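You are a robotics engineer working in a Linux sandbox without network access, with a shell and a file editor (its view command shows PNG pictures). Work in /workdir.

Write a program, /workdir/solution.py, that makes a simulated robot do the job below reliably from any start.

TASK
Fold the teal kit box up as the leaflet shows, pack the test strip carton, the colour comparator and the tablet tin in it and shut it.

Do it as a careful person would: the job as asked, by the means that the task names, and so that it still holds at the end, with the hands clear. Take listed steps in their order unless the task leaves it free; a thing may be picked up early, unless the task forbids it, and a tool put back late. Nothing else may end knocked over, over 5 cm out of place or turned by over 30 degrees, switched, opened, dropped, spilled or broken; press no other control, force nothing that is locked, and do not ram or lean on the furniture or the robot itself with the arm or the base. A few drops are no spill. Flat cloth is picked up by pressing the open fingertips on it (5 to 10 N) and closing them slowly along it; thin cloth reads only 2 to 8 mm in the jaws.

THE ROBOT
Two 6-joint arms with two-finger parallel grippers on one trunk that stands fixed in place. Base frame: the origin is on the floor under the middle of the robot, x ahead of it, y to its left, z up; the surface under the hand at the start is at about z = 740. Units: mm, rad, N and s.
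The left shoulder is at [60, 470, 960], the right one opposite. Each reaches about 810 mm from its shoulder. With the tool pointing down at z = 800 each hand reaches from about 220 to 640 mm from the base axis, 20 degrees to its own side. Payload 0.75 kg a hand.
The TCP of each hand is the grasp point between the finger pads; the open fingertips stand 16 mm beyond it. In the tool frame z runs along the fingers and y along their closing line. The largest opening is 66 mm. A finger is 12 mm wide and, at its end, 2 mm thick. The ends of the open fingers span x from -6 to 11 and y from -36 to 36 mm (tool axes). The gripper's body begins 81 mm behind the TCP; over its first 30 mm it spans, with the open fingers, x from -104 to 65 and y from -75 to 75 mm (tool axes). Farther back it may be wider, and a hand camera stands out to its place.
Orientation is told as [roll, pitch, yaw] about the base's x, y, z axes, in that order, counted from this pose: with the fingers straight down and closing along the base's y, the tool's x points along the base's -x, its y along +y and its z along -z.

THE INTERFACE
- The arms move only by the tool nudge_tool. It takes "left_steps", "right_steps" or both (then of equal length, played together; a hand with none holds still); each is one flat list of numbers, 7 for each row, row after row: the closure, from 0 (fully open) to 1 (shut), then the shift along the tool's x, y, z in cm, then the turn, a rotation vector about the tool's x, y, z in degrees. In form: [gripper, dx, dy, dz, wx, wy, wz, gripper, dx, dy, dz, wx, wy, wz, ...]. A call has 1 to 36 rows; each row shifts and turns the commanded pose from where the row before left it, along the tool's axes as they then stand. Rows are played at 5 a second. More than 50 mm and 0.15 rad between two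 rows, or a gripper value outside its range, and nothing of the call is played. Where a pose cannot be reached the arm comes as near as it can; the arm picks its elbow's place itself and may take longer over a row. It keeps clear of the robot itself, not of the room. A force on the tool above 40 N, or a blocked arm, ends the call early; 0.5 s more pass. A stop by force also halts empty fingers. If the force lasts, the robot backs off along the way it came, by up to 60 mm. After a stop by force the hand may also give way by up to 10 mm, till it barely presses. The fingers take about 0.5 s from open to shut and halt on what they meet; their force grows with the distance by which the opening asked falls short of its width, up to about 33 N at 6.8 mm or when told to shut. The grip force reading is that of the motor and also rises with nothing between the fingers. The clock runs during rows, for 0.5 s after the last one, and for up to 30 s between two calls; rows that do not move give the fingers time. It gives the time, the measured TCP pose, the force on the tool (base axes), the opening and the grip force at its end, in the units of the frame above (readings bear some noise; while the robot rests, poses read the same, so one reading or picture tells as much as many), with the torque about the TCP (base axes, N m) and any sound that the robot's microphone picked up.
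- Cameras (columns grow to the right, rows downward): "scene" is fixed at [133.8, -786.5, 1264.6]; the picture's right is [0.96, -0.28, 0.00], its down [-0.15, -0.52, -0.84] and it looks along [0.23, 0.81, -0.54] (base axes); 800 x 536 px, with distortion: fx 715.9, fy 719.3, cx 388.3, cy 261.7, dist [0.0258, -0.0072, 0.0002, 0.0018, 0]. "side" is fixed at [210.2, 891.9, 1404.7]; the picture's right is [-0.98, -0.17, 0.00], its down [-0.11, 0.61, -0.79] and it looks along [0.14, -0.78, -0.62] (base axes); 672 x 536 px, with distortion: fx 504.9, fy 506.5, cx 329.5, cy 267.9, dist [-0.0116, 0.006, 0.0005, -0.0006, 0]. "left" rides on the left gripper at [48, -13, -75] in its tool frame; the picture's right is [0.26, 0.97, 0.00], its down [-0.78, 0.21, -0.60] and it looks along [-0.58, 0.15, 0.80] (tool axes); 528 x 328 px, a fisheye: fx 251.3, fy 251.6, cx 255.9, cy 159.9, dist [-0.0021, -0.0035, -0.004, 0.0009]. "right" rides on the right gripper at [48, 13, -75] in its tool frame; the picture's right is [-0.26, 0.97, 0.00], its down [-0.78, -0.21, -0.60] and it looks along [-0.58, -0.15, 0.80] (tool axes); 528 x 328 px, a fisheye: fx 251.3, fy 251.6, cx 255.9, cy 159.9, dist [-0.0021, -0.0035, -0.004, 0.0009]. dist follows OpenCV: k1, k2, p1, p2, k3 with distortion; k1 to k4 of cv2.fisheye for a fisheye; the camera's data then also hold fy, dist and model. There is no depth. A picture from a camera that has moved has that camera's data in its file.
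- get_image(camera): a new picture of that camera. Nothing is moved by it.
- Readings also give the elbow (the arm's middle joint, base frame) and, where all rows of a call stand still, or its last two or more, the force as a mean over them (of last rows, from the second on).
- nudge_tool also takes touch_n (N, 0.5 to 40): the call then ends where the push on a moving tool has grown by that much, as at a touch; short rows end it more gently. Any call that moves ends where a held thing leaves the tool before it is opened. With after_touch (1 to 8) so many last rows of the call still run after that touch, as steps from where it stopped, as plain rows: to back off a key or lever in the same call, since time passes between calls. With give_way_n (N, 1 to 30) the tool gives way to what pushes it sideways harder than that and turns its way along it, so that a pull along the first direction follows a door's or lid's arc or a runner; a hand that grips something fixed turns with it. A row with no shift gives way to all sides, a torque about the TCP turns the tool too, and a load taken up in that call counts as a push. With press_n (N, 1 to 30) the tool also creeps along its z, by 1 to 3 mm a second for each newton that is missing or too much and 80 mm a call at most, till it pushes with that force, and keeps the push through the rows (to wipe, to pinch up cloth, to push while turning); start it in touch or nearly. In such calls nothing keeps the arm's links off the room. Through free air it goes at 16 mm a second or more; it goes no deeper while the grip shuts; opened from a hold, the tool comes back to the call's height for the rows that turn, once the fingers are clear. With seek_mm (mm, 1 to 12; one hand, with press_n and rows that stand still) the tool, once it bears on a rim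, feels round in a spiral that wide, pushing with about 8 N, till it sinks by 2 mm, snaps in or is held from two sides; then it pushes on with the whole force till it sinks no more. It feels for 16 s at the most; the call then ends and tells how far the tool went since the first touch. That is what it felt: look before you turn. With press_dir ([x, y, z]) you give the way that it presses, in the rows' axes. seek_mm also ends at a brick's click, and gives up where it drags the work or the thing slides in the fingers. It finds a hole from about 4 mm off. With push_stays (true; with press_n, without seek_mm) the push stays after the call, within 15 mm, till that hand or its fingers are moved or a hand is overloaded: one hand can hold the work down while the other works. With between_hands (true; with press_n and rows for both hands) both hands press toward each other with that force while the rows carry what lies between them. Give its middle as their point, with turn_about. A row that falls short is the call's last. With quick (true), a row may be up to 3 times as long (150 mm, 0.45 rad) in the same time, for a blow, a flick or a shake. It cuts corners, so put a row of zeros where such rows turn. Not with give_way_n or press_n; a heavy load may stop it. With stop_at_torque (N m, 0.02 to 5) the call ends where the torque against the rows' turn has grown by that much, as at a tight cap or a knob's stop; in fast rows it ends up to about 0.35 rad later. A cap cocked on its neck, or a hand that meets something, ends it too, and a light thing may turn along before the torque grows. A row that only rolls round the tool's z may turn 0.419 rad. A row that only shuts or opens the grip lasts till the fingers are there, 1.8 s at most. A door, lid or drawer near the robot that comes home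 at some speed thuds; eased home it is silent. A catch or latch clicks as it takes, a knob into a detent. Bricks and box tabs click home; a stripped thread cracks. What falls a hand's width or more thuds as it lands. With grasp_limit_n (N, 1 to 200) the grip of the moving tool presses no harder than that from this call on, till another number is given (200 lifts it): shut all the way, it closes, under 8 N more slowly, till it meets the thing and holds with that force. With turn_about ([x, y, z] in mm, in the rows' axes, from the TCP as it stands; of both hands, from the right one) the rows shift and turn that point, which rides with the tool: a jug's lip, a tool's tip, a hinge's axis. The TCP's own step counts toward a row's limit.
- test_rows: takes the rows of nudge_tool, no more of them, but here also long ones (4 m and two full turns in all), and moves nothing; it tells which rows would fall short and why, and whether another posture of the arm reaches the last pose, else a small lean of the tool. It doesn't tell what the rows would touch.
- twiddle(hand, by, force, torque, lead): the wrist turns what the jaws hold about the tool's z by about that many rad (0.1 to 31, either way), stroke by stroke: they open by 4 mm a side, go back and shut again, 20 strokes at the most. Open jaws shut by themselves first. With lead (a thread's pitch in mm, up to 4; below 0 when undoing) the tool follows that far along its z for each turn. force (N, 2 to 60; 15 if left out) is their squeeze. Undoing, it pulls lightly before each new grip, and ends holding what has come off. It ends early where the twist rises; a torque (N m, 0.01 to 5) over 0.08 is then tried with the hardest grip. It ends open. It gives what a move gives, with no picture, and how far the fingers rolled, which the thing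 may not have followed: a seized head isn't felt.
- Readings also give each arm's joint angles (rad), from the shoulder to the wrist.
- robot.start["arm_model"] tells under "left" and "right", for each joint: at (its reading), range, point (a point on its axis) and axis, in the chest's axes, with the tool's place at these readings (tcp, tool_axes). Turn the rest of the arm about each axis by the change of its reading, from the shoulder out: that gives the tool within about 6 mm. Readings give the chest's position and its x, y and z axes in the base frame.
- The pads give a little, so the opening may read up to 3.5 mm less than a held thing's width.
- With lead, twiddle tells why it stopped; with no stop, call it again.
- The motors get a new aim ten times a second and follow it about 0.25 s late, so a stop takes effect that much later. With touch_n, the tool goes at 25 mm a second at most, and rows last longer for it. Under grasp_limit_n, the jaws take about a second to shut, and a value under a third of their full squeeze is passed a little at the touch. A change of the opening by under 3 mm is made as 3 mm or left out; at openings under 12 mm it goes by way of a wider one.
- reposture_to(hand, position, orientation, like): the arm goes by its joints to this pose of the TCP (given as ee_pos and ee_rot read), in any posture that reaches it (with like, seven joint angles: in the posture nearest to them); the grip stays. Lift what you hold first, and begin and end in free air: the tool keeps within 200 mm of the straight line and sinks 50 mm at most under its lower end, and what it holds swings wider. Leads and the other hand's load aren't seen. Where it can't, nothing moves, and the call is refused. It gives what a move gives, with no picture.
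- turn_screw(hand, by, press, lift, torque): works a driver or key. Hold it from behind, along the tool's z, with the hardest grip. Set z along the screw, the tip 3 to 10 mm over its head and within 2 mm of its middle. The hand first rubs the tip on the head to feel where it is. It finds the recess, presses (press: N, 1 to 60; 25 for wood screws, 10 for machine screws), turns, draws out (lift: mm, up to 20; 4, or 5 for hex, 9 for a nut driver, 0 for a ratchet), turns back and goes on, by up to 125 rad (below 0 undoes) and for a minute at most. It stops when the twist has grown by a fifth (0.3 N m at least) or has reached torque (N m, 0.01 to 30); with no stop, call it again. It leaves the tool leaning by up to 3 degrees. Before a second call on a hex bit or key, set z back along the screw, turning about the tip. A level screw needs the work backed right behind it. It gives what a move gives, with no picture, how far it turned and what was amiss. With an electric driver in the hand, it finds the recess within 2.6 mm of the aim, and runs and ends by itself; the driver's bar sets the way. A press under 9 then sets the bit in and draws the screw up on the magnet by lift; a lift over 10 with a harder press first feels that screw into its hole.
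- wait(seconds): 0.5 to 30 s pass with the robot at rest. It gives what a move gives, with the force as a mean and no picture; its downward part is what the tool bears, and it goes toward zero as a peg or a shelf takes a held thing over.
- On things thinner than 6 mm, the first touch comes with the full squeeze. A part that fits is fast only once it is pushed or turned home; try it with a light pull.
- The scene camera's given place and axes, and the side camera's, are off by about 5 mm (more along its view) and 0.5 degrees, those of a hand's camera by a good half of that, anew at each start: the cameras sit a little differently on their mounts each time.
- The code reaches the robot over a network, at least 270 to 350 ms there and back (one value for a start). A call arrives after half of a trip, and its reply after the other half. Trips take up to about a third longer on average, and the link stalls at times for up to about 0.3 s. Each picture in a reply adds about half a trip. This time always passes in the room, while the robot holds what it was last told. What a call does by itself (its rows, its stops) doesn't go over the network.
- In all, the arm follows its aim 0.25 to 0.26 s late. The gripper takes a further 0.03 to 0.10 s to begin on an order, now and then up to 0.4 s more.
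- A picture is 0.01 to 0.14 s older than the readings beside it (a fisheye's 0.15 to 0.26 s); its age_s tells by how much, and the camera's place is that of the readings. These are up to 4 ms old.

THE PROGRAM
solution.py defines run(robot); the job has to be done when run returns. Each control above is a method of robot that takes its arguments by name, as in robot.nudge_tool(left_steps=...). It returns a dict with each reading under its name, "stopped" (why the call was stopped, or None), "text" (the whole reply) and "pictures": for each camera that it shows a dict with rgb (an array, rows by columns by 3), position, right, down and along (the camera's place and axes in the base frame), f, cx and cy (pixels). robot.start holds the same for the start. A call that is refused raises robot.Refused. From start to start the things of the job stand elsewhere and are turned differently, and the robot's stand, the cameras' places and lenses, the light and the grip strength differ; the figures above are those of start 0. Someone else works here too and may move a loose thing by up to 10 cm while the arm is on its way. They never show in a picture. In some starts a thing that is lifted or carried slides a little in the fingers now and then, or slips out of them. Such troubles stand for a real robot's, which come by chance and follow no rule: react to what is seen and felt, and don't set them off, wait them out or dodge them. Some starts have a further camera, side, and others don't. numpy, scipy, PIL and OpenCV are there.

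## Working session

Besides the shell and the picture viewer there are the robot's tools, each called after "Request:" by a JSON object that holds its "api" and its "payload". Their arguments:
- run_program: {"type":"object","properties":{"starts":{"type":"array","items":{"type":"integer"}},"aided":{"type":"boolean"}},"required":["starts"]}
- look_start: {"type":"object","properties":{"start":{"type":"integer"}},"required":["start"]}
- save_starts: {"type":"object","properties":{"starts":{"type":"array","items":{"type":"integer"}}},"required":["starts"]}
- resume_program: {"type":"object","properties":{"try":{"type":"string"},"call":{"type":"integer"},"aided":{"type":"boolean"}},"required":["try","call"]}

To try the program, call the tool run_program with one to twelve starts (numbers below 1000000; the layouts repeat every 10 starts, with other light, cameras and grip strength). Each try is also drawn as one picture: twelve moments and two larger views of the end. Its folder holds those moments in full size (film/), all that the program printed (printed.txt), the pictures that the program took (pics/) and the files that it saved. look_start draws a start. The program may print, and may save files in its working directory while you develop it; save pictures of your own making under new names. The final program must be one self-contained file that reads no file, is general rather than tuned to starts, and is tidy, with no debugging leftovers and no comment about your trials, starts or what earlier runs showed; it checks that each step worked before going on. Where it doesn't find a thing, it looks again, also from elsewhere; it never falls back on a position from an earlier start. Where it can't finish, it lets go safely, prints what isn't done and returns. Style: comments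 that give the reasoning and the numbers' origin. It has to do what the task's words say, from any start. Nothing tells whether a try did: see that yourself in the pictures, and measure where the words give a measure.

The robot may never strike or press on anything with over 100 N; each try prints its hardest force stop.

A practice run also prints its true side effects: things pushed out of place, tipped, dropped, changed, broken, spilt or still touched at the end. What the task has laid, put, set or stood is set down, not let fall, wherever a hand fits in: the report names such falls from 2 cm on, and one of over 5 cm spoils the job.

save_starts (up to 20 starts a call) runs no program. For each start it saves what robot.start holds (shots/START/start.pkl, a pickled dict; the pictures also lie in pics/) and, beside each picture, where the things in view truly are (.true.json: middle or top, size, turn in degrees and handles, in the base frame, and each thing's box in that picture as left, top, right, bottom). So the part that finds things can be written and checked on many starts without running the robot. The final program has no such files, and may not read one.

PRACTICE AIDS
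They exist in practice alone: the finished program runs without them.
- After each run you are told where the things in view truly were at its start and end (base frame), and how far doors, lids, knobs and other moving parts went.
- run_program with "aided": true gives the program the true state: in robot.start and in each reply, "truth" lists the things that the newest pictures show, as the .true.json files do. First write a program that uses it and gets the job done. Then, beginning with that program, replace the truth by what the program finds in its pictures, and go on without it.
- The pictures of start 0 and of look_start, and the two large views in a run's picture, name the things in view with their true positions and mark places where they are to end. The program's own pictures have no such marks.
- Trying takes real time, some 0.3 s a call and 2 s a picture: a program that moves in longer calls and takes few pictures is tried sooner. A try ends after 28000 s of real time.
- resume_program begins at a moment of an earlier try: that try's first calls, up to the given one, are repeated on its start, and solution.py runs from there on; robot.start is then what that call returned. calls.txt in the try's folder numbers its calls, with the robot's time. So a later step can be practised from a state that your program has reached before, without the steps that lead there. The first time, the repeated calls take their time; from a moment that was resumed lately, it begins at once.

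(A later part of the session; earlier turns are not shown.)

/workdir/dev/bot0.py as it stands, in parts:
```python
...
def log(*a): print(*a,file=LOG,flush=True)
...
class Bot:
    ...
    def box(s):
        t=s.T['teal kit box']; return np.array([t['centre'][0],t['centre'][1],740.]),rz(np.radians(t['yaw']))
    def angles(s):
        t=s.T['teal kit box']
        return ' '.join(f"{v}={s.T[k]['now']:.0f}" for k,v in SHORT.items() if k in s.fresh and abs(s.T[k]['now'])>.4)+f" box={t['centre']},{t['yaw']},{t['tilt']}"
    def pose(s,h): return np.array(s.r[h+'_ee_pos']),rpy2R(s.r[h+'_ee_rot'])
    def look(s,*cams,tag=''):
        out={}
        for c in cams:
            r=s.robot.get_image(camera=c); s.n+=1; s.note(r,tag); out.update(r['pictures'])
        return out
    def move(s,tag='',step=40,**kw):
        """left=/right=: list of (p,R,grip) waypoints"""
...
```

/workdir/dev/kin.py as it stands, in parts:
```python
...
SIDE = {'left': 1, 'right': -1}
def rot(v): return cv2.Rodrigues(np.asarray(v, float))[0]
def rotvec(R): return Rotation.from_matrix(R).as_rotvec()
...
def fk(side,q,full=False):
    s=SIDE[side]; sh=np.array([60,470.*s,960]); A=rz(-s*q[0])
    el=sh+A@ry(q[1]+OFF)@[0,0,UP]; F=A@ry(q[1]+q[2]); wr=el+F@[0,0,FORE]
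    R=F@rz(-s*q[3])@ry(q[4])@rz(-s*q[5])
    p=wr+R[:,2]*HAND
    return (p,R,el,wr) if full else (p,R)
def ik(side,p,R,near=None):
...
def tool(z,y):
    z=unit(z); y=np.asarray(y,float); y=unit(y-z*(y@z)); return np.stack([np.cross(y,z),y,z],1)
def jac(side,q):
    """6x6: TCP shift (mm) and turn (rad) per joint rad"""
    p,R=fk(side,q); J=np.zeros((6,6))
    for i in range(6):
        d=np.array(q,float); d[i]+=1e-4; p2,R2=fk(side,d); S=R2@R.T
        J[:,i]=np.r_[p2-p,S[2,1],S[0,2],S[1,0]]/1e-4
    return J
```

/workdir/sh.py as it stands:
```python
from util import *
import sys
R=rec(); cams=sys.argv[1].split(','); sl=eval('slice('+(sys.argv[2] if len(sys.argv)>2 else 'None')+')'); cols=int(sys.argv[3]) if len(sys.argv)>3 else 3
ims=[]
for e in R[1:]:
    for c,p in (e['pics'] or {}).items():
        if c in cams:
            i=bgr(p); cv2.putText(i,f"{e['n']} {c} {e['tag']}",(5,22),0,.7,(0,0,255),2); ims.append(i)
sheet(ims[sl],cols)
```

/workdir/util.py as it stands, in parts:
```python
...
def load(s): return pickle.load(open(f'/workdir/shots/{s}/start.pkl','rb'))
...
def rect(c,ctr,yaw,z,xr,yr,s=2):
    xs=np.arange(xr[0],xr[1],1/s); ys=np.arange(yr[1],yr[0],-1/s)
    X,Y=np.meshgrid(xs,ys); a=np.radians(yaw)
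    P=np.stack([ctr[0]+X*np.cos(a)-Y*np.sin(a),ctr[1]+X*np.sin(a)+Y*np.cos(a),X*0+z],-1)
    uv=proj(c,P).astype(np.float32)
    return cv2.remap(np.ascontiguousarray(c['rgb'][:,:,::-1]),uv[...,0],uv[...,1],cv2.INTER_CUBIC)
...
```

```bash
cd /workdir/dev; cat > bot1.py <<'E'
from bot0 import *
import bot0
from vis import *
K=np.array([85.,260,225,36,56,20]); BAND=np.array([3,11,10,4,3,4])*1e-3
TIP=16.
class W:
    """waypoint: fingertip middle at p (true), tool axes R, closure g, pushing with F"""
    def __init__(s,p,R,g,F=(0,0,0),y=0.,joint=False,step=None):
        s.p=np.asarray(p,float)-R@[0,y,0]; s.R=R; s.g=g; s.F=np.asarray(F,float); s.joint=joint; s.step=step
class Bot1(Bot):
    def __init__(s,robot,resume=None,dq=None):
        s.st=None
        Bot.__init__(s,robot,resume)
        if resume:
            run,n=resume
            s.st=[e for e in pickle.load(open(f'/workdir/runs/{run}/rec.pkl','rb')) if e['n']==n][-1]['st']
        else:
            s.st={}
            for h in SIDE:
                d=np.radians(dq[h]) if dq else np.zeros(6); q=s.q(h)
                s.st[h]=dict(dq=d,q=q+d,s=np.zeros(6),F=np.zeros(3),bias=np.zeros(6),g=0.)
        s.note(s.r)
    def note(s,r,tag=''):
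        Bot.note(s,r,tag); s.rec[-1]['st']=pickle.loads(pickle.dumps(s.st)); pickle.dump(s.rec,open('rec.pkl','wb'))
    def q(s,h): return ik(h,*s.pose(h),np.delete(s.r[h+'_joint angles'],2))[0]
    def tip(s,h):
        p,R=fk(h,s.q(h)+s.st[h]['dq']); return p+R[:,2]*TIP,R
    def go(s,tag='',step=30,**kw):
        paths={h:kw.pop(h) for h in SIDE if h in kw}; paths={h:p if isinstance(p,list) else [p] for h,p in paths.items()}
        out={h:[] for h in paths}
        for i in range(max(len(p) for p in paths.values())):
            seg={}; n=1
            for h,path in paths.items():
                w=path[min(i,len(path)-1)]; st=s.st[h]; p0,R0=fk(h,st['q']); p0=p0+R0[:,2]*TIP
                q1,d=ik(h,w.p-w.R[:,2]*TIP,w.R,st['q']); wv=rotvec(R0.T@w.R); seg[h]=(w,p0,R0,wv,q1); sp=w.step or step
                n=max(n,np.linalg.norm(w.p-p0)/sp,np.linalg.norm(wv)/min(.12,sp/150),np.linalg.norm(w.F-st['F'])/3,np.abs(q1-st['q']).max()/.15 if w.joint else 0)
            n=int(np.ceil(n))
            for h,(w,p0,R0,wv,q1) in seg.items():
                st=s.st[h]; q0,F0,g0=st['q'],st['F'],st['g']
                for k in range(1,n+1):
                    u=k/n
                    if w.joint: q=q0+(q1-q0)*u
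                    else:
                        R=R0@rot(wv*u); q,d=ik(h,p0+(w.p-p0)*u-R[:,2]*TIP,R,st['q'])
                        if d>604: log('  !far',h,round(d))
                    st['s']=np.clip(st['s']+(q-st['q'])/.002,-1,1); st['q']=q; st['F']=F0+(w.F-F0)*u; st['g']=g0+(w.g-g0)*u
                    J=jac(h,q); R=fk(h,q)[1]
                    tau=J.T@np.r_[st['F']/1000,np.cross(R[:,2]*TIP/1000,st['F'])]
                    out[h].append((*fk(h,q-st['dq']+BAND*st['s']+st['bias']+tau/K),st['g']))
        ll=bot0.log; bot0.log=lambda *a:ll(*a) if isinstance(a[0],str) else None
        s.move(tag,step=48,**out,**kw); bot0.log=ll
        o,B=s.box(); txt=[]
        for h in paths:
            p,R=s.tip(h); pd,Rd=fk(h,s.st[h]['q']); pd=pd+Rd[:,2]*TIP
            txt.append(f"{h[0]}: p={B.T@(p-o)} e={B.T@(p-pd)} F={B.T@np.array(s.r[h+'_contact_force'])} w={s.r[h+'_grip_width']}")
        log(s.n,tag,*txt,s.angles())
        return s.r
    def trim(s,*hs):
        for h in hs:
            st=s.st[h]; st['bias']=st['bias']+np.clip(st['q']-st['dq']-s.q(h),-.02,.02)
DQ2={'left':[-0.17,-0.07,0.04,-0.07,0.17,3.33],'right':[-0.44,0.1,-0.67,1.18,1.98,0.21]}
E
cat > /workdir/solution.py <<'E'
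import sys; sys.path.insert(0,'/workdir/dev')
from bot1 import *
def run(robot):
    b=Bot1(robot,dq=DQ2)
    o,B=b.box(); P=lambda x,y,z: o+B@[x,y,z]
    RL=tool([.1,-.3,-1],[1,1,0])
    RR=B@tool([-.25,.45,-1],[-1,0,0])
    b.go(left=W(P(-10,50,40),RL,1,joint=True),right=W(P(163,-65,40),RR,0,y=-33,joint=True))
    b.go(left=W(P(-10,50,15),RL,1),right=W(P(163,-65,15),RR,0,y=-33),step=10)
    b.trim('left','right')
    b.go(left=[W(P(-10,50,4),RL,1),W(P(-10,50,4),RL,1,F=[0,0,-12])],right=[W(P(160,-65,2),RR,0,y=-33),W(P(160,-65,2),RR,0,y=-33,F=[0,0,-2])],step=5)
    b.look('right')
    def at(a,f,r=53):
        a=np.radians(a); d=np.array([np.cos(a),0,np.sin(a)])
        return W(P(101.5,-65,2)+B@d*r,RR,0,y=-33,F=-f*B@d+[0,0,-2*(a==0)])
    b.go(right=at(0,7),step=2)
    b.look('right')
    for a in (15,30,45):
        b.go(right=[at(a-10,7),at(a-5,7),at(a,7)],step=5,tag=str(a)); b.look('right')
    b.go(right=W(P(170,-65,45),RR,0,y=-33),step=10)
    b.look('right');log('   ',b.angles())
    b.robot.wait(seconds=5);b.n+=1
    b.look('right');log('   ',b.angles())
E
```

```text
(no output)
```

Request:
{"api": "run_program", "payload": {"starts": [2], "aided": true}}

```text
start 2: the program ran to its end; ended at 24 s after 16 calls; force stops 0; side effects: kit box is still touched; picture: runs/007_start2/film.png
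truly, at the start (base frame, mm): teal kit box middle [346.0, -6.0, 741.0], turned 5.0 degrees; test strip carton middle [358.0, -247.0, 750.0], turned -178.0 degrees; teal kit box inside top [346.0, -4.0, 743.0], turned 5.0 degrees; colour comparator middle [433.0, 404.0, 751.0], turned 116.0 degrees; tablet tin middle [469.0, -274.0, 750.0], turned 74.0 degrees; teal kit box inner wall middle [360.0, -173.0, 741.0], turned to -0.0 degrees (shut 90.0, open 0.0); teal kit box wall top middle [358.0, -144.0, 741.0], turned to -0.0 degrees (shut 90.0, open 0.0); teal kit box front wall middle [355.0, -114.0, 741.0], turned to -0.0 degrees (shut 90.0, open 0.0); teal kit box back wall middle [337.0, 102.0, 741.0], turned to -0.0 degrees (shut 90.0, open 0.0); teal kit box lid middle [328.0, 204.0, 741.0], turned to 0.0 degrees (shut 90.0, open 0.0); teal kit box left front ear middle [227.0, -124.0, 741.0], turned to -0.0 degrees (shut 90.0, open 0.0); teal kit box right front ear middle [483.0, -103.0, 741.0], turned to -0.0 degrees (shut 90.0, open 0.0); teal kit box left back ear middle [209.0, 90.0, 741.0], turned to 0.0 degrees (shut 90.0, open 0.0); teal kit box right back ear middle [465.0, 112.0, 741.0], turned to 0.0 degrees (shut 90.0, open 0.0); teal kit box left lid wing middle [211.0, 198.0, 741.0], turned to 0.0 degrees (shut 90.0, open 0.0); teal kit box right lid wing middle [445.0, 218.0, 741.0], turned to 0.0 degrees (shut 90.0, open 0.0)
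truly, at the end (base frame, mm): teal kit box middle [343.0, -9.0, 741.0], turned 3.0 degrees; test strip carton middle [358.0, -247.0, 750.0], turned -178.0 degrees; teal kit box inside top [343.0, -7.0, 743.0], turned 3.0 degrees; colour comparator middle [433.0, 404.0, 751.0], turned 116.0 degrees; tablet tin middle [469.0, -274.0, 750.0], turned 74.0 degrees; teal kit box back wall middle [337.0, 99.0, 741.0], turned to 0.1 degrees (shut 90.0, open 0.0); teal kit box right front ear middle [476.0, -110.0, 742.0], turned to -0.0 degrees (shut 90.0, open 0.0); teal kit box right side middle [471.0, -3.0, 742.0], turned to 0.0 degrees (shut 90.0, open 0.0); teal kit box left back ear middle [209.0, 92.0, 742.0], turned to 0.1 degrees (shut 90.0, open 0.0); teal kit box left side middle [215.0, -15.0, 742.0], turned to 0.1 degrees (shut 90.0, open 0.0); teal kit box right back ear middle [465.0, 105.0, 742.0], turned to 0.1 degrees (shut 90.0, open 0.0); teal kit box lid middle [332.0, 202.0, 742.0], turned to -0.1 degrees (shut 90.0, open 0.0); teal kit box front wall middle [348.0, -117.0, 742.0], turned to 0.3 degrees (shut 90.0, open 0.0); teal kit box wall top middle [349.0, -147.0, 742.0], turned to -0.0 degrees (shut 90.0, open 0.0); teal kit box left lid wing middle [215.0, 200.0, 742.0], turned to 0.0 degrees (shut 90.0, open 0.0); teal kit box inner wall middle [351.0, -176.0, 742.0], turned to -0.0 degrees (shut 90.0, open 0.0)
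truly, parts that move: teal kit box inner wall turns from 90 (shut) to 0 (open) degrees: -0 at the start, -0 to -0 on the way, -0 at the end; teal kit box wall top turns from 90 (shut) to 0 (open) degrees: -0 at the start, -0 to -0 on the way, -0 at the end; teal kit box front wall turns from 90 (shut) to 0 (open) degrees: -0 at the start, -0 to 0.3 on the way, 0.3 at the end; teal kit box back wall turns from 90 (shut) to 0 (open) degrees: -0 at the start, -0 to 0.1 on the way, 0.1 at the end; teal kit box lid turns from 90 (shut) to 0 (open) degrees: 0 at the start, -0.1 to 0 on the way, -0.1 at the end; teal kit box left front ear turns from 90 (shut) to 0 (open) degrees: -0 at the start, -0 to -0 on the way, -0 at the end; teal kit box right front ear turns from 90 (shut) to 0 (open) degrees: -0 at the start, -0 to -0 on the way, -0 at the end; teal kit box left back ear turns from 90 (shut) to 0 (open) degrees: 0 at the start, 0 to 0.1 on the way, 0.1 at the end
```

```bash
cd /workdir; cat runs/$(ls runs | tail -1)/log.txt; python3 sh.py left,right 0,6
```

```text
1  l: p=[-10.2  51.3  38.6] e=[-0.2  1.3 -1.4] F=[ 1.  -2.5  2.7] w=0.0 r: p=[129.5 -66.6  44. ] e=[-1.4  1.5 -2.7] F=[-13.7  -7.3   1.8] w=66.0  box=[346.0, -6.0, 741.0],5.0,0
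2  l: p=[-10.7  51.1  13.6] e=[-0.7  1.1 -1.4] F=[ 0.7 -1.   3.1] w=0.0 r: p=[129.1 -67.4  18.4] e=[-1.7  0.6 -3.3] F=[-3.4 -1.2  3.4] w=66.0  box=[346.0, -6.0, 741.0],5.0,0
3  l: p=[-10.8  50.7   5.4] e=[-0.9 -0.3  1.4] F=[ 1.  -1.6 18.8] w=0.0 r: p=[128.8 -66.6  12.6] e=[0.9 0.4 3.9] F=[-9.7 -5.2 10.5] w=65.4  box=[346.0, -7.0, 741.0],5.0,0
5  r: p=[120.9 -67.5  12.8] e=[-1.6 -0.5  4.1] F=[16.   5.6  0.7] w=66.0  box=[346.0, -7.0, 741.0],5.0,0
7 15 r: p=[120.1 -63.7  14.8] e=[-5.8 -2.8 -7.6] F=[17.6  7.1 -4.6] w=66.0  box=[343.0, -9.0, 741.0],3.0,0
9 30 r: p=[101.1 -57.2  21. ] e=[-19.6   3.9 -14.2] F=[12.4  7.8 -3.9] w=66.0  box=[343.0, -9.0, 741.0],3.0,0
11 45 r: p=[ 96.7 -60.2  31.2] e=[-15.6   1.2 -14.9] F=[13.2  8.6 -4.4] w=66.0  box=[343.0, -9.0, 741.0],3.0,0
13  r: p=[144.6 -59.8  51.9] e=[1.3 0.5 0.2] F=[-13.4  -7.3   0.9] w=66.0  box=[343.0, -9.0, 741.0],3.0,0
     box=[343.0, -9.0, 741.0],3.0,0
     box=[343.0, -9.0, 741.0],3.0,0
```

View /workdir/v/a.png

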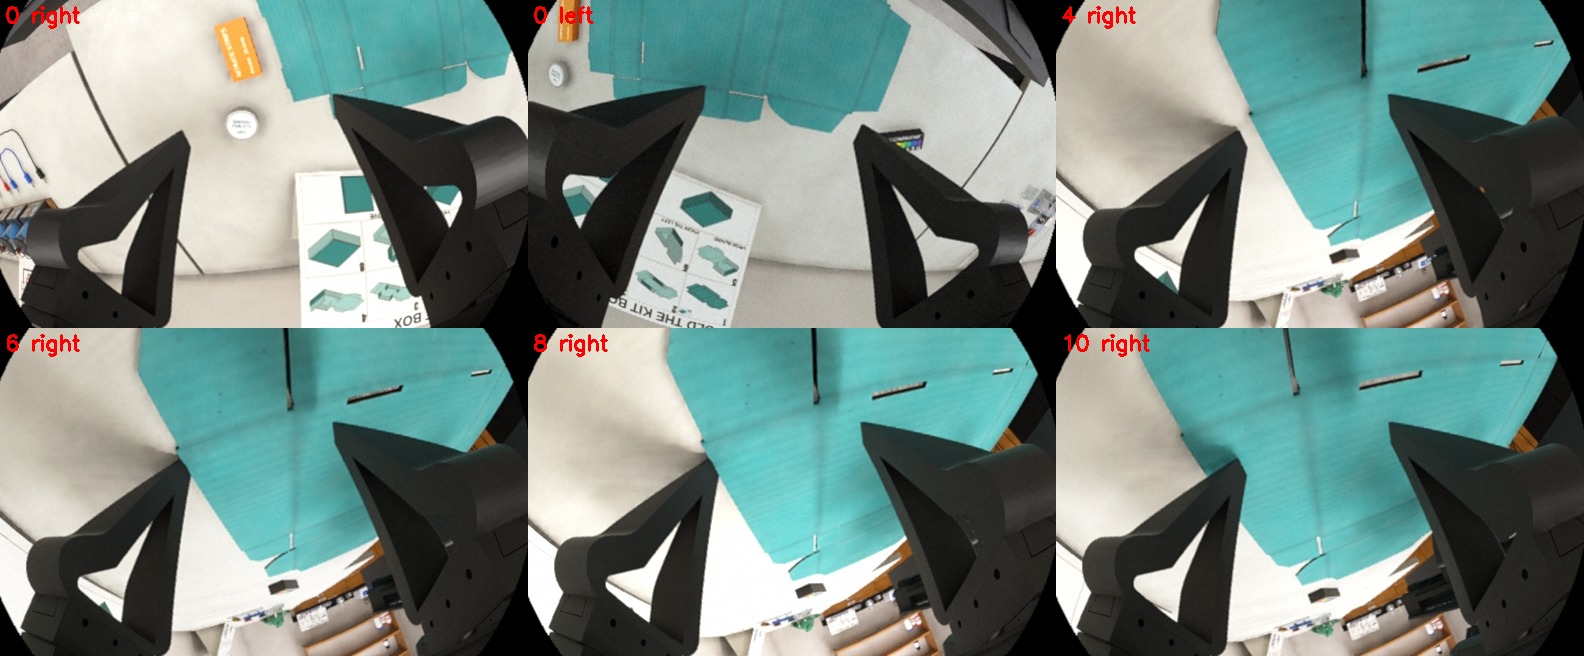

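```bash
cd /workdir; python3 -c "
from util import *
o=[]
for z in (815,833):
 for s,c in ((2,'scene'),(2,'side'),(8,'scene'),(9,'scene')):
  d=load(s)
  im=rect(d['pictures'][c],(0,0),0,z,(0,300),(-700,700),0.6)
  im=(255*(im/255.)**.55).astype(np.uint8)
  for x in range(0,300,50): cv2.line(im,(int(x*.6),0),(int(x*.6),840),(255,128,0),1)
  o.append(im)
cv2.imwrite('v/c.png',np.hstack(o))
"
```

```text
(no output)
```

View /workdir/v/c.png

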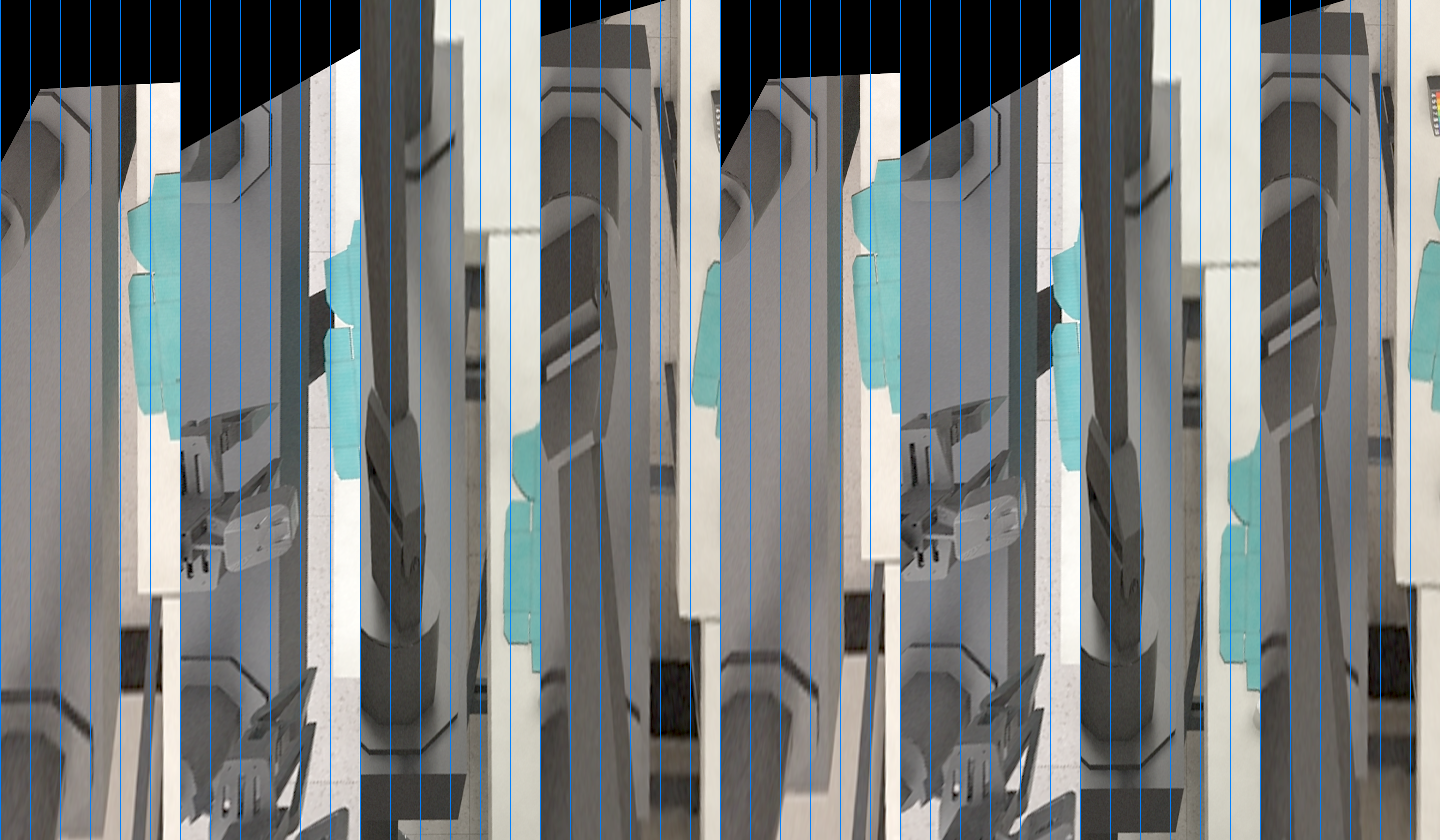

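```bash
cat > /workdir/solution.py <<'E'
import sys; sys.path.insert(0,'/workdir/dev')
from bot1 import *
def run(robot):
    b=Bot1(robot,dq=DQ2)
    o,B=b.box(); P=lambda x,y,z: o+B@[x,y,z]
    R=lambda a: B@ry(np.radians(-a))@tool([0,.3,-1],[-1,0,0])
    Y=-62
    b.go(left=W([330,300,950],DOWN,0),right=W(P(94,Y,40),R(-5),0,y=33,joint=True))
    b.go(right=W(P(94,Y,22),R(-5),0,y=33),step=10)
    b.trim('right')
    b.go(right=[W(P(94,Y,8),R(-5),0,y=33),W(P(94,Y,8),R(-5),0,y=33,F=[0,0,-6])],step=5)
    b.look('right')
    def at(a,w,f=10): return W(P(94,Y,5),R(a),1-w/66,y=w/2,F=[0,0,-f])
    b.go(right=[at(-3,62),at(-1,59),at(1,57),at(3,57)],step=2)
    b.look('right')
    for a,w in ((10,56),(20,56),(30,55),(40,54),(50,53)):
        b.go(right=at(a,w),step=6,tag=str(a)); b.look('right')
    b.go(right=at(50,66),step=6); b.look('right')
    b.go(right=W(P(110,Y,70),R(30),0,y=33),step=10)
    b.look('right');log('   ',b.angles())
    b.robot.wait(seconds=5);b.n+=1
    b.look('right');log('   ',b.angles())
E
```

```text
(no output)
```

Request:
{"api": "run_program", "payload": {"starts": [2], "aided": true}}

```text
start 2: the program ran to its end; ended at 34 s after 22 calls; force stops 0; side effects: none; picture: runs/008_start2/film.png
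truly, at the start (base frame, mm): teal kit box middle [346.0, -6.0, 741.0], turned 5.0 degrees; test strip carton middle [358.0, -247.0, 750.0], turned -178.0 degrees; teal kit box inside top [346.0, -4.0, 743.0], turned 5.0 degrees; colour comparator middle [433.0, 404.0, 751.0], turned 116.0 degrees; tablet tin middle [469.0, -274.0, 750.0], turned 74.0 degrees; teal kit box inner wall middle [360.0, -173.0, 741.0], turned to -0.0 degrees (shut 90.0, open 0.0); teal kit box wall top middle [358.0, -144.0, 741.0], turned to -0.0 degrees (shut 90.0, open 0.0); teal kit box front wall middle [355.0, -114.0, 741.0], turned to -0.0 degrees (shut 90.0, open 0.0); teal kit box back wall middle [337.0, 102.0, 741.0], turned to -0.0 degrees (shut 90.0, open 0.0); teal kit box lid middle [328.0, 204.0, 741.0], turned to 0.0 degrees (shut 90.0, open 0.0); teal kit box left front ear middle [227.0, -124.0, 741.0], turned to -0.0 degrees (shut 90.0, open 0.0); teal kit box right front ear middle [483.0, -103.0, 741.0], turned to -0.0 degrees (shut 90.0, open 0.0); teal kit box left back ear middle [209.0, 90.0, 741.0], turned to 0.0 degrees (shut 90.0, open 0.0); teal kit box right back ear middle [465.0, 112.0, 741.0], turned to 0.0 degrees (shut 90.0, open 0.0); teal kit box left lid wing middle [211.0, 198.0, 741.0], turned to 0.0 degrees (shut 90.0, open 0.0); teal kit box right lid wing middle [445.0, 218.0, 741.0], turned to 0.0 degrees (shut 90.0, open 0.0)
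truly, at the end (base frame, mm): teal kit box middle [342.0, -11.0, 742.0], turned 4.0 degrees; test strip carton middle [358.0, -247.0, 750.0], turned -178.0 degrees; teal kit box inside top [342.0, -9.0, 743.0], turned 4.0 degrees; colour comparator middle [433.0, 404.0, 751.0], turned 116.0 degrees; tablet tin middle [469.0, -274.0, 750.0], turned 74.0 degrees; teal kit box right front ear middle [478.0, -108.0, 742.0], turned to 0.0 degrees (shut 90.0, open 0.0); teal kit box right side middle [470.0, -1.0, 742.0], turned to 0.1 degrees (shut 90.0, open 0.0); teal kit box front wall middle [351.0, -118.0, 742.0], turned to 0.0 degrees (shut 90.0, open 0.0); teal kit box wall top middle [353.0, -148.0, 742.0], turned to -0.0 degrees (shut 90.0, open 0.0); teal kit box right back ear middle [461.0, 107.0, 742.0], turned to -0.0 degrees (shut 90.0, open 0.0); teal kit box inner wall middle [355.0, -178.0, 742.0], turned to -0.0 degrees (shut 90.0, open 0.0); teal kit box lid flap middle [318.0, 298.0, 741.0], turned to -0.0 degrees (shut 90.0, open 0.0); leaflet middle [723.0, -26.0, 873.0], turned -101.0 degrees; teal kit box back wall middle [334.0, 97.0, 742.0], turned to -0.0 degrees (shut 90.0, open 0.0); teal kit box lid middle [326.0, 200.0, 741.0], turned to 0.0 degrees (shut 90.0, open 0.0); teal kit box right lid wing middle [442.0, 213.0, 742.0], turned to 0.0 degrees (shut 90.0, open 0.0)
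truly, parts that move: teal kit box inner wall turns from 90 (shut) to 0 (open) degrees: -0 at the start, -0 to -0 on the way, -0 at the end; teal kit box wall top turns from 90 (shut) to 0 (open) degrees: -0 at the start, -0 to -0 on the way, -0 at the end; teal kit box front wall turns from 90 (shut) to 0 (open) degrees: -0 at the start, -0 to -0 on the way, 0 at the end; teal kit box back wall turns from 90 (shut) to 0 (open) degrees: -0 at the start, -0 to -0 on the way, -0 at the end; teal kit box lid turns from 90 (shut) to 0 (open) degrees: 0 at the start, 0 to 0 on the way, 0 at the end; teal kit box left front ear turns from 90 (shut) to 0 (open) degrees: -0 at the start, -0 to 0.1 on the way, 0.1 at the end; teal kit box right front ear turns from 90 (shut) to 0 (open) degrees: -0 at the start, -0 to -0 on the way, 0 at the end; teal kit box left back ear turns from 90 (shut) to 0 (open) degrees: 0 at the start, 0 to 0 on the way, 0 at the end
```

```bash
cd /workdir; cat runs/$(ls runs | tail -1)/log.txt; python3 sh.py left,right 2,11
```

```text
1  l: p=[  8.9 305.  210. ] e=[-1.8 -1.2 -0. ] F=[ 5.3 -6.2  0.8] w=66.0 r: p=[126.3 -60.2  35.3] e=[-0.5  1.8 -1.8] F=[-12.   -7.3   1.8] w=66.0  box=[346.0, -6.0, 741.0],5.0,0
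2  r: p=[126.1 -61.5  15.6] e=[-0.7  0.5 -3.5] F=[0.2 1.6 2.4] w=66.0  box=[346.0, -6.0, 741.0],5.0,0
3  r: p=[126.9 -61.5   7.3] e=[-0.   0.5  2.1] F=[-2.4 -0.3 11.9] w=65.1  box=[346.0, -6.0, 741.0],5.0,0
5  r: p=[125.7 -62.1   7.7] e=[ 1.1 -3.1  1.2] F=[8.1 5.3 7.8] w=56.1  box=[345.0, -7.0, 742.0],4.0,0
7 10 r: p=[124.6 -62.4  11.4] e=[ 0.9 -3.5  1.6] F=[8.6 5.1 6.6] w=55.8  box=[345.0, -7.0, 742.0],4.0,0
9 20 r: p=[122.7 -61.7  16.1] e=[ 0.2 -3.8  1.5] F=[6.9 5.9 7.1] w=55.5  box=[345.0, -8.0, 742.0],4.0,0
11 30 r: p=[119.9 -61.9  20.9] e=[-0.1 -3.9  2.2] F=[6.1 4.7 6.7] w=55.5  box=[345.0, -8.0, 742.0],4.0,0
13 40 r: p=[115.6 -61.7  24.6] e=[-1.3 -3.7  2.2] F=[2.3 1.3 5.9] w=55.5  box=[345.0, -8.0, 742.0],4.0,0
15 50 r: p=[110.5 -62.3  24. ] e=[-2.8 -4.2 -1.3] F=[-1.3 -2.2 16.7] w=50.8  box=[345.0, -8.0, 742.0],4.0,0
17  r: p=[115.1 -62.2  29.7] e=[-2.3 -4.1 -0.6] F=[-3.6 -4.1  9.2] w=64.8  box=[345.0, -8.0, 742.0],4.0,0
19  r: p=[142.3 -56.7  84.5] e=[-1.6 -1.8 -2. ] F=[ 0.9  0.8 -5.5] w=65.7  box=[342.0, -11.0, 742.0],4.0,0
     box=[342.0, -11.0, 742.0],4.0,0
     box=[342.0, -11.0, 742.0],4.0,0
```

View /workdir/v/a.png

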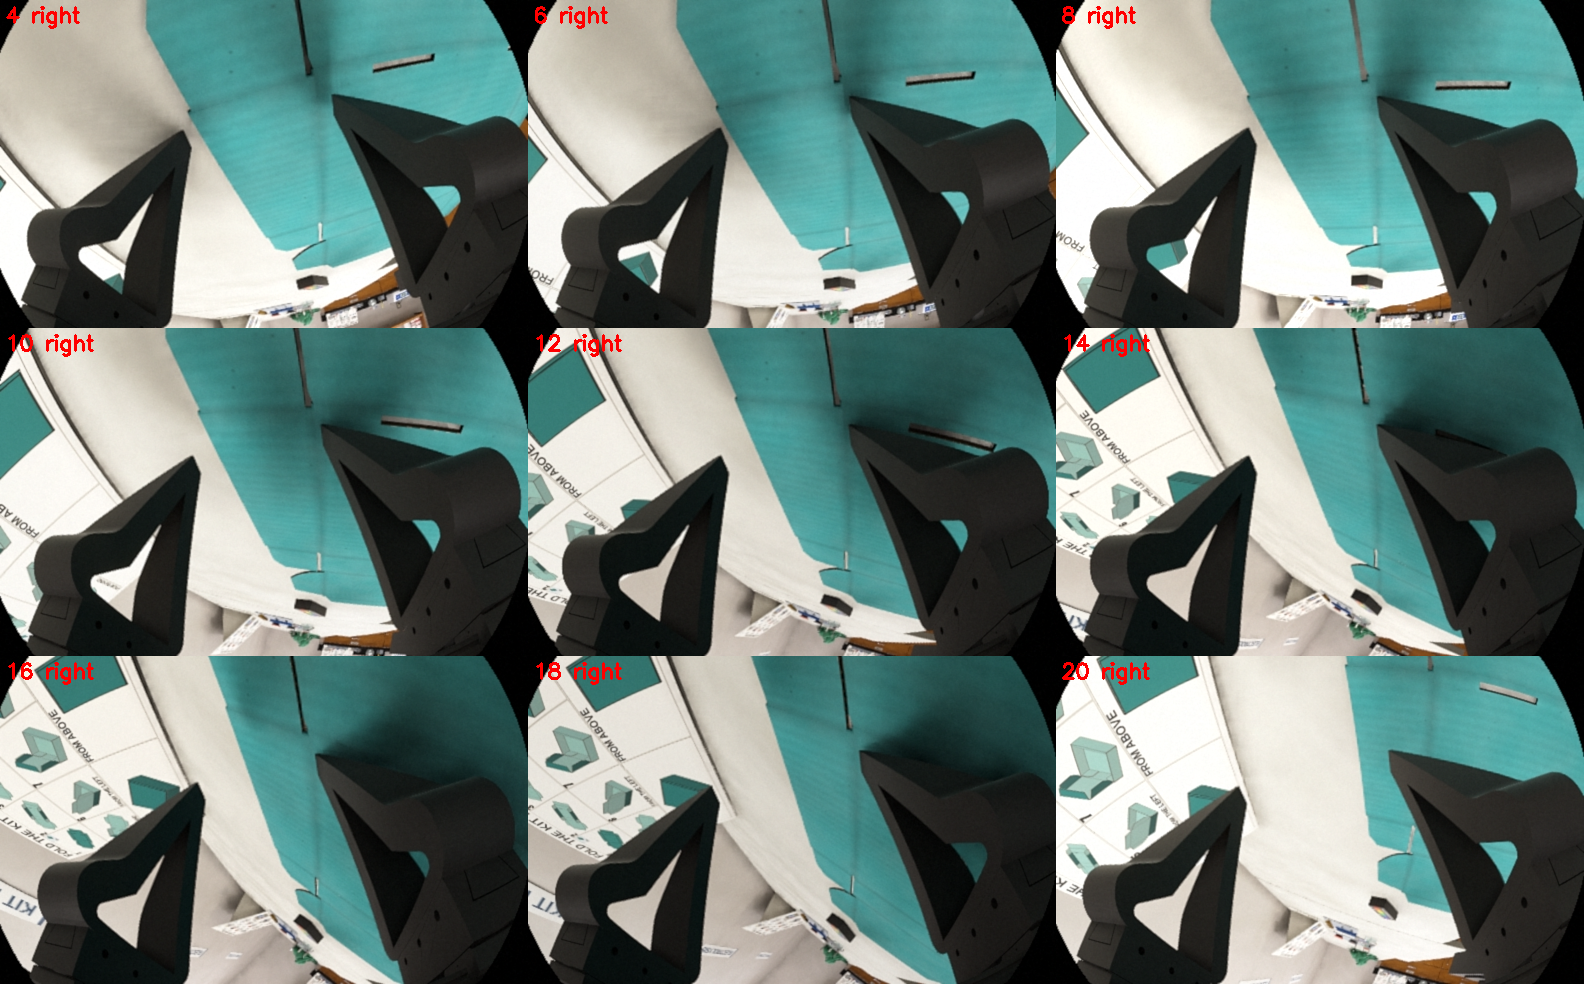

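```bash
cat > /workdir/solution.py <<'E'
import sys; sys.path.insert(0,'/workdir/dev')
from bot1 import *
def run(robot):
    b=Bot1(robot,dq=DQ2)
    o,B=b.box(); P=lambda x,y,z: o+B@[x,y,z]
    Y=-60
    RL=tool([.25,-.4,-1],[1,.6,0])
    RR=B@ry(np.radians(12))@tool([0,.35,-1],[-1,0,0])
    b.go(left=W(P(-30,Y,40),RL,1,joint=True),right=W(P(161,Y,40),RR,0,y=-33,joint=True))
    b.go(left=W(P(-30,Y,15),RL,1),right=W(P(161,Y,15),RR,0,y=-33),step=10)
    b.trim('left','right')
    b.go(left=[W(P(-30,Y,5),RL,1),W(P(-30,Y,5),RL,1,F=[0,0,-15])],right=[W(P(159,Y,4),RR,0,y=-33),W(P(159,Y,4),RR,0,y=-33,F=[0,0,-1])],step=5)
    b.look('right')
    def at(a,f,r=53):
        a=np.radians(a); d=np.array([np.cos(a),0,np.sin(a)])
        return W(P(101.5,Y,4)+B@d*r,RR,0,y=-33,F=-f*B@d+[0,0,-1*(a==0)])
    b.go(right=at(0,8),step=2)
    b.look('right')
    for a in (15,30,45,60):
        b.go(right=[at(a-10,8),at(a-5,8),at(a,8)],step=5,tag=str(a)); b.look('right')
    b.go(right=W(P(170,Y,55),RR,0,y=-33),step=10)
    b.look('right');log('   ',b.angles())
    b.robot.wait(seconds=5);b.n+=1
    b.look('right');log('   ',b.angles())
E
sed -i 's/for e in R\[1:\]:/for e in [e for e in R if e["n"]>0]:/' /workdir/sh.py
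```

```text
(no output)
```

Request:
{"api": "run_program", "payload": {"starts": [2], "aided": true}}

```text
start 2: the program ran to its end; ended at 27 s after 18 calls; force stops 0; side effects: kit box is still touched; picture: runs/009_start2/film.png
truly, at the start (base frame, mm): teal kit box middle [346.0, -6.0, 741.0], turned 5.0 degrees; test strip carton middle [358.0, -247.0, 750.0], turned -178.0 degrees; teal kit box inside top [346.0, -4.0, 743.0], turned 5.0 degrees; colour comparator middle [433.0, 404.0, 751.0], turned 116.0 degrees; tablet tin middle [469.0, -274.0, 750.0], turned 74.0 degrees; teal kit box inner wall middle [360.0, -173.0, 741.0], turned to -0.0 degrees (shut 90.0, open 0.0); teal kit box wall top middle [358.0, -144.0, 741.0], turned to -0.0 degrees (shut 90.0, open 0.0); teal kit box front wall middle [355.0, -114.0, 741.0], turned to -0.0 degrees (shut 90.0, open 0.0); teal kit box back wall middle [337.0, 102.0, 741.0], turned to -0.0 degrees (shut 90.0, open 0.0); teal kit box lid middle [328.0, 204.0, 741.0], turned to 0.0 degrees (shut 90.0, open 0.0); teal kit box left front ear middle [227.0, -124.0, 741.0], turned to -0.0 degrees (shut 90.0, open 0.0); teal kit box right front ear middle [483.0, -103.0, 741.0], turned to -0.0 degrees (shut 90.0, open 0.0); teal kit box left back ear middle [209.0, 90.0, 741.0], turned to 0.0 degrees (shut 90.0, open 0.0); teal kit box right back ear middle [465.0, 112.0, 741.0], turned to 0.0 degrees (shut 90.0, open 0.0); teal kit box left lid wing middle [211.0, 198.0, 741.0], turned to 0.0 degrees (shut 90.0, open 0.0); teal kit box right lid wing middle [445.0, 218.0, 741.0], turned to 0.0 degrees (shut 90.0, open 0.0)
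truly, at the end (base frame, mm): teal kit box middle [341.0, -12.0, 741.0], turned 3.0 degrees; test strip carton middle [358.0, -247.0, 750.0], turned -178.0 degrees; teal kit box inside top [341.0, -10.0, 743.0], turned 3.0 degrees; colour comparator middle [433.0, 404.0, 751.0], turned 116.0 degrees; tablet tin middle [469.0, -274.0, 750.0], turned 74.0 degrees; teal kit box front wall middle [346.0, -120.0, 741.0], turned to 0.0 degrees (shut 90.0, open 0.0); teal kit box wall top middle [348.0, -150.0, 742.0], turned to -0.0 degrees (shut 90.0, open 0.0); teal kit box right front ear middle [474.0, -113.0, 742.0], turned to 0.0 degrees (shut 90.0, open 0.0); teal kit box right side middle [469.0, -6.0, 742.0], turned to 0.1 degrees (shut 90.0, open 0.0); teal kit box left front ear middle [218.0, -126.0, 742.0], turned to 0.0 degrees (shut 90.0, open 0.0); teal kit box left side middle [213.0, -18.0, 741.0], turned to 0.0 degrees (shut 90.0, open 0.0); teal kit box inner wall middle [349.0, -179.0, 742.0], turned to -0.0 degrees (shut 90.0, open 0.0); teal kit box back wall middle [336.0, 96.0, 741.0], turned to 0.0 degrees (shut 90.0, open 0.0); teal kit box right back ear middle [464.0, 102.0, 742.0], turned to 0.0 degrees (shut 90.0, open 0.0); teal kit box left back ear middle [208.0, 89.0, 742.0], turned to 0.0 degrees (shut 90.0, open 0.0); leaflet middle [723.0, -26.0, 873.0], turned -101.0 degrees
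truly, parts that move: teal kit box inner wall turns from 90 (shut) to 0 (open) degrees: -0 at the start, -0 to -0 on the way, -0 at the end; teal kit box wall top turns from 90 (shut) to 0 (open) degrees: -0 at the start, -0 to -0 on the way, -0 at the end; teal kit box front wall turns from 90 (shut) to 0 (open) degrees: -0 at the start, -0 to -0 on the way, 0 at the end; teal kit box back wall turns from 90 (shut) to 0 (open) degrees: -0 at the start, -0 to -0 on the way, 0 at the end; teal kit box lid turns from 90 (shut) to 0 (open) degrees: 0 at the start, 0 to 0 on the way, -0 at the end; teal kit box left front ear turns from 90 (shut) to 0 (open) degrees: -0 at the start, -0 to -0 on the way, 0 at the end; teal kit box right front ear turns from 90 (shut) to 0 (open) degrees: -0 at the start, -0 to -0 on the way, 0 at the end; teal kit box left back ear turns from 90 (shut) to 0 (open) degrees: 0 at the start, 0 to 0 on the way, 0 at the end
```

```bash
cd /workdir; cat runs/$(ls runs | tail -1)/log.txt; python3 sh.py left,right 0,6
```

```text
1  l: p=[-29.5 -57.5  37.3] e=[ 0.5  2.5 -2.7] F=[ 0.7 -2.8  2.4] w=0.0 r: p=[127.4 -58.5  44.2] e=[-1.3  1.5 -2.7] F=[-13.9  -8.1   1.6] w=66.0  box=[346.0, -6.0, 741.0],5.0,0
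2  l: p=[-30.6 -56.6  10. ] e=[-0.6  3.4 -5. ] F=[-1.6  4.7  3. ] w=0.0 r: p=[126.5 -59.1  17.5] e=[-2.2  0.9 -4.3] F=[0.2 1.  3.3] w=66.0  box=[346.0, -6.0, 741.0],5.0,0
3  l: p=[-29.7 -60.    6.8] e=[ 0.3 -1.   1.8] F=[-0.8  2.1 18.1] w=0.0 r: p=[126.6 -59.1  11.9] e=[-0.2 -0.1  1. ] F=[4.5 3.3 7.8] w=65.1  box=[346.0, -7.0, 741.0],5.0,0
5  r: p=[120.5 -59.4  12.2] e=[-1.8 -0.4  1.3] F=[20.1  8.3 -0.9] w=66.0  box=[346.0, -7.0, 741.0],5.0,0
7 15 r: p=[120.1 -59.3  17.1] e=[-3.6 -4.3 -7.5] F=[21.1  8.3 -5.9] w=66.0 RS=5 box=[344.0, -9.0, 741.0],4.0,0
9 30 r: p=[118.4 -59.5  25.1] e=[ -3.   -8.3 -12.3] F=[21.8  9.2 -5.9] w=66.0 RS=14 box=[342.0, -11.0, 741.0],3.0,0
11 45 r: p=[ 93.7 -46.6  31.6] e=[-20.3   3.9 -16.7] F=[13.   9.2 -3.6] w=66.0  box=[341.0, -12.0, 741.0],3.0,0
13 60 r: p=[ 88.  -51.6  39.6] e=[-15.1  -0.7 -17.2] F=[11.4  8.6 -3.2] w=66.0  box=[341.0, -12.0, 741.0],3.0,0
15  r: p=[147.2 -49.3  63.3] e=[2.2 0.1 1.4] F=[-15.1  -9.7   0.7] w=66.0  box=[341.0, -12.0, 741.0],3.0,0
     box=[341.0, -12.0, 741.0],3.0,0
     box=[341.0, -12.0, 741.0],3.0,0
```

View /workdir/v/a.png

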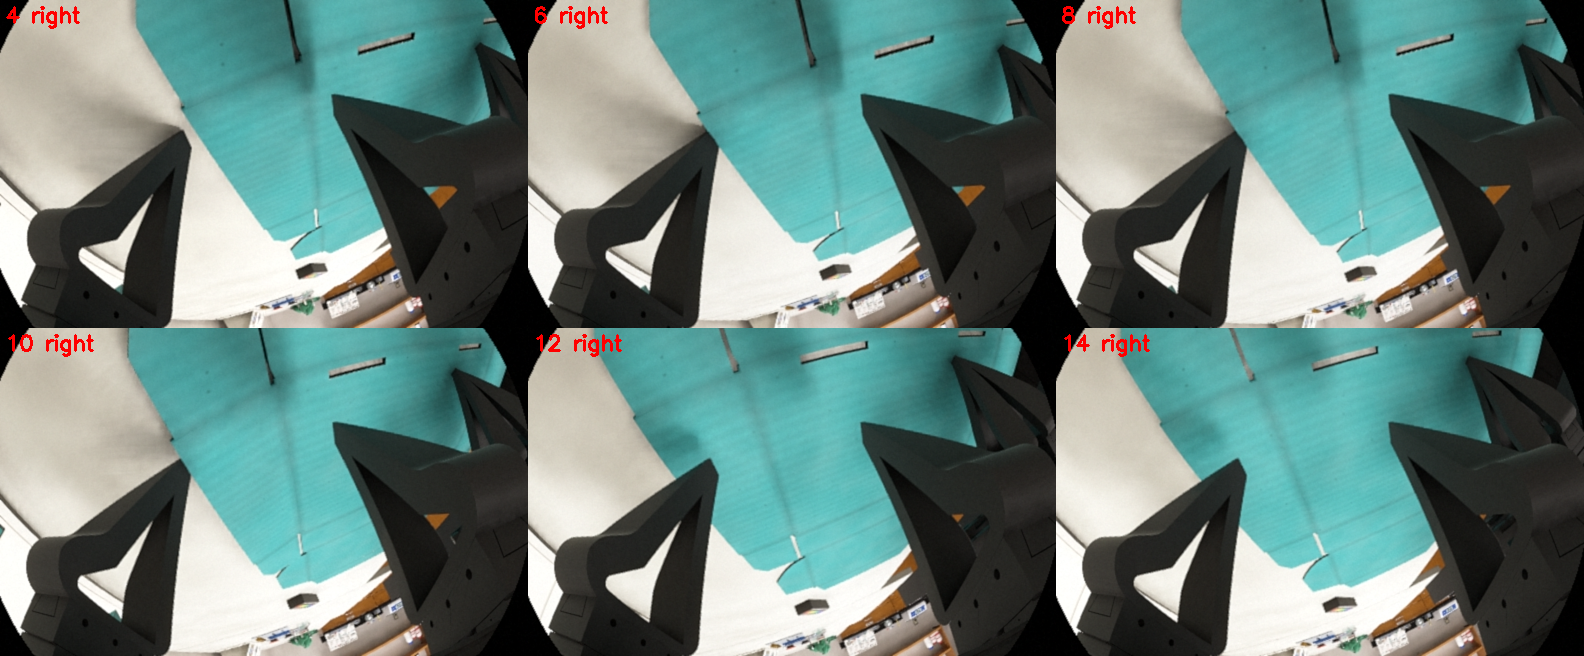

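```bash
cat > /workdir/solution.py <<'E'
import sys; sys.path.insert(0,'/workdir/dev')
from bot1 import *
def run(robot):
    b=Bot1(robot,dq=DQ2); first=True
    for al,be,f,top,sp in ((12,.35,8,30,12),(12,.35,8,45,15),(20,.35,12,60,15),(5,.2,8,60,15),(12,.35,8,75,15)):
        o,B=b.box(); P=lambda x,y,z: o+B@[x,y,z]
        Y=-60
        RL=tool([.25,-.4,-1],[1,.6,0])
        RR=B@ry(np.radians(al))@tool([0,be,-1],[-1,0,0])
        log('trial',al,be,f,top,sp)
        b.go(left=W(P(-30,Y,30),RL,1,joint=first),right=W(P(161,Y,60),RR,0,y=-33,joint=first))
        b.go(left=W(P(-30,Y,18),RL,1),right=W(P(161,Y,18),RR,0,y=-33),step=10)
        b.trim('left','right')
        b.go(left=[W(P(-30,Y,6),RL,1),W(P(-30,Y,6),RL,1,F=[0,0,-20])],right=[W(P(159,Y,4),RR,0,y=-33),W(P(159,Y,4),RR,0,y=-33,F=[0,0,-1])],step=5)
        if first: b.look('right')
        first=False
        def at(a,f,r=53):
            t=min(3,a/8); a=np.radians(a); d=np.array([np.cos(a),0,np.sin(a)]); n=np.array([-np.sin(a),0,np.cos(a)])
            return W(P(101.5,Y,4)+B@d*r,RR,0,y=-33,F=B@(-f*d+t*n)+[0,0,-2*(a==0)])
        b.go(right=at(0,f),step=2)
        b.go(right=[at(a,f) for a in range(15,top+1,15)],step=sp,tag='lift')
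        b.go(right=W(P(175,Y,65),RR,0,y=-33),step=15,tag='off')
        b.go(left=W(P(-30,Y,30),RL,1),step=10)
        if b.T['right side']['now']>5: break
    b.robot.wait(seconds=5);b.n+=1
    b.look('right');log('   ',b.angles())
E
```

```text
(no output)
```

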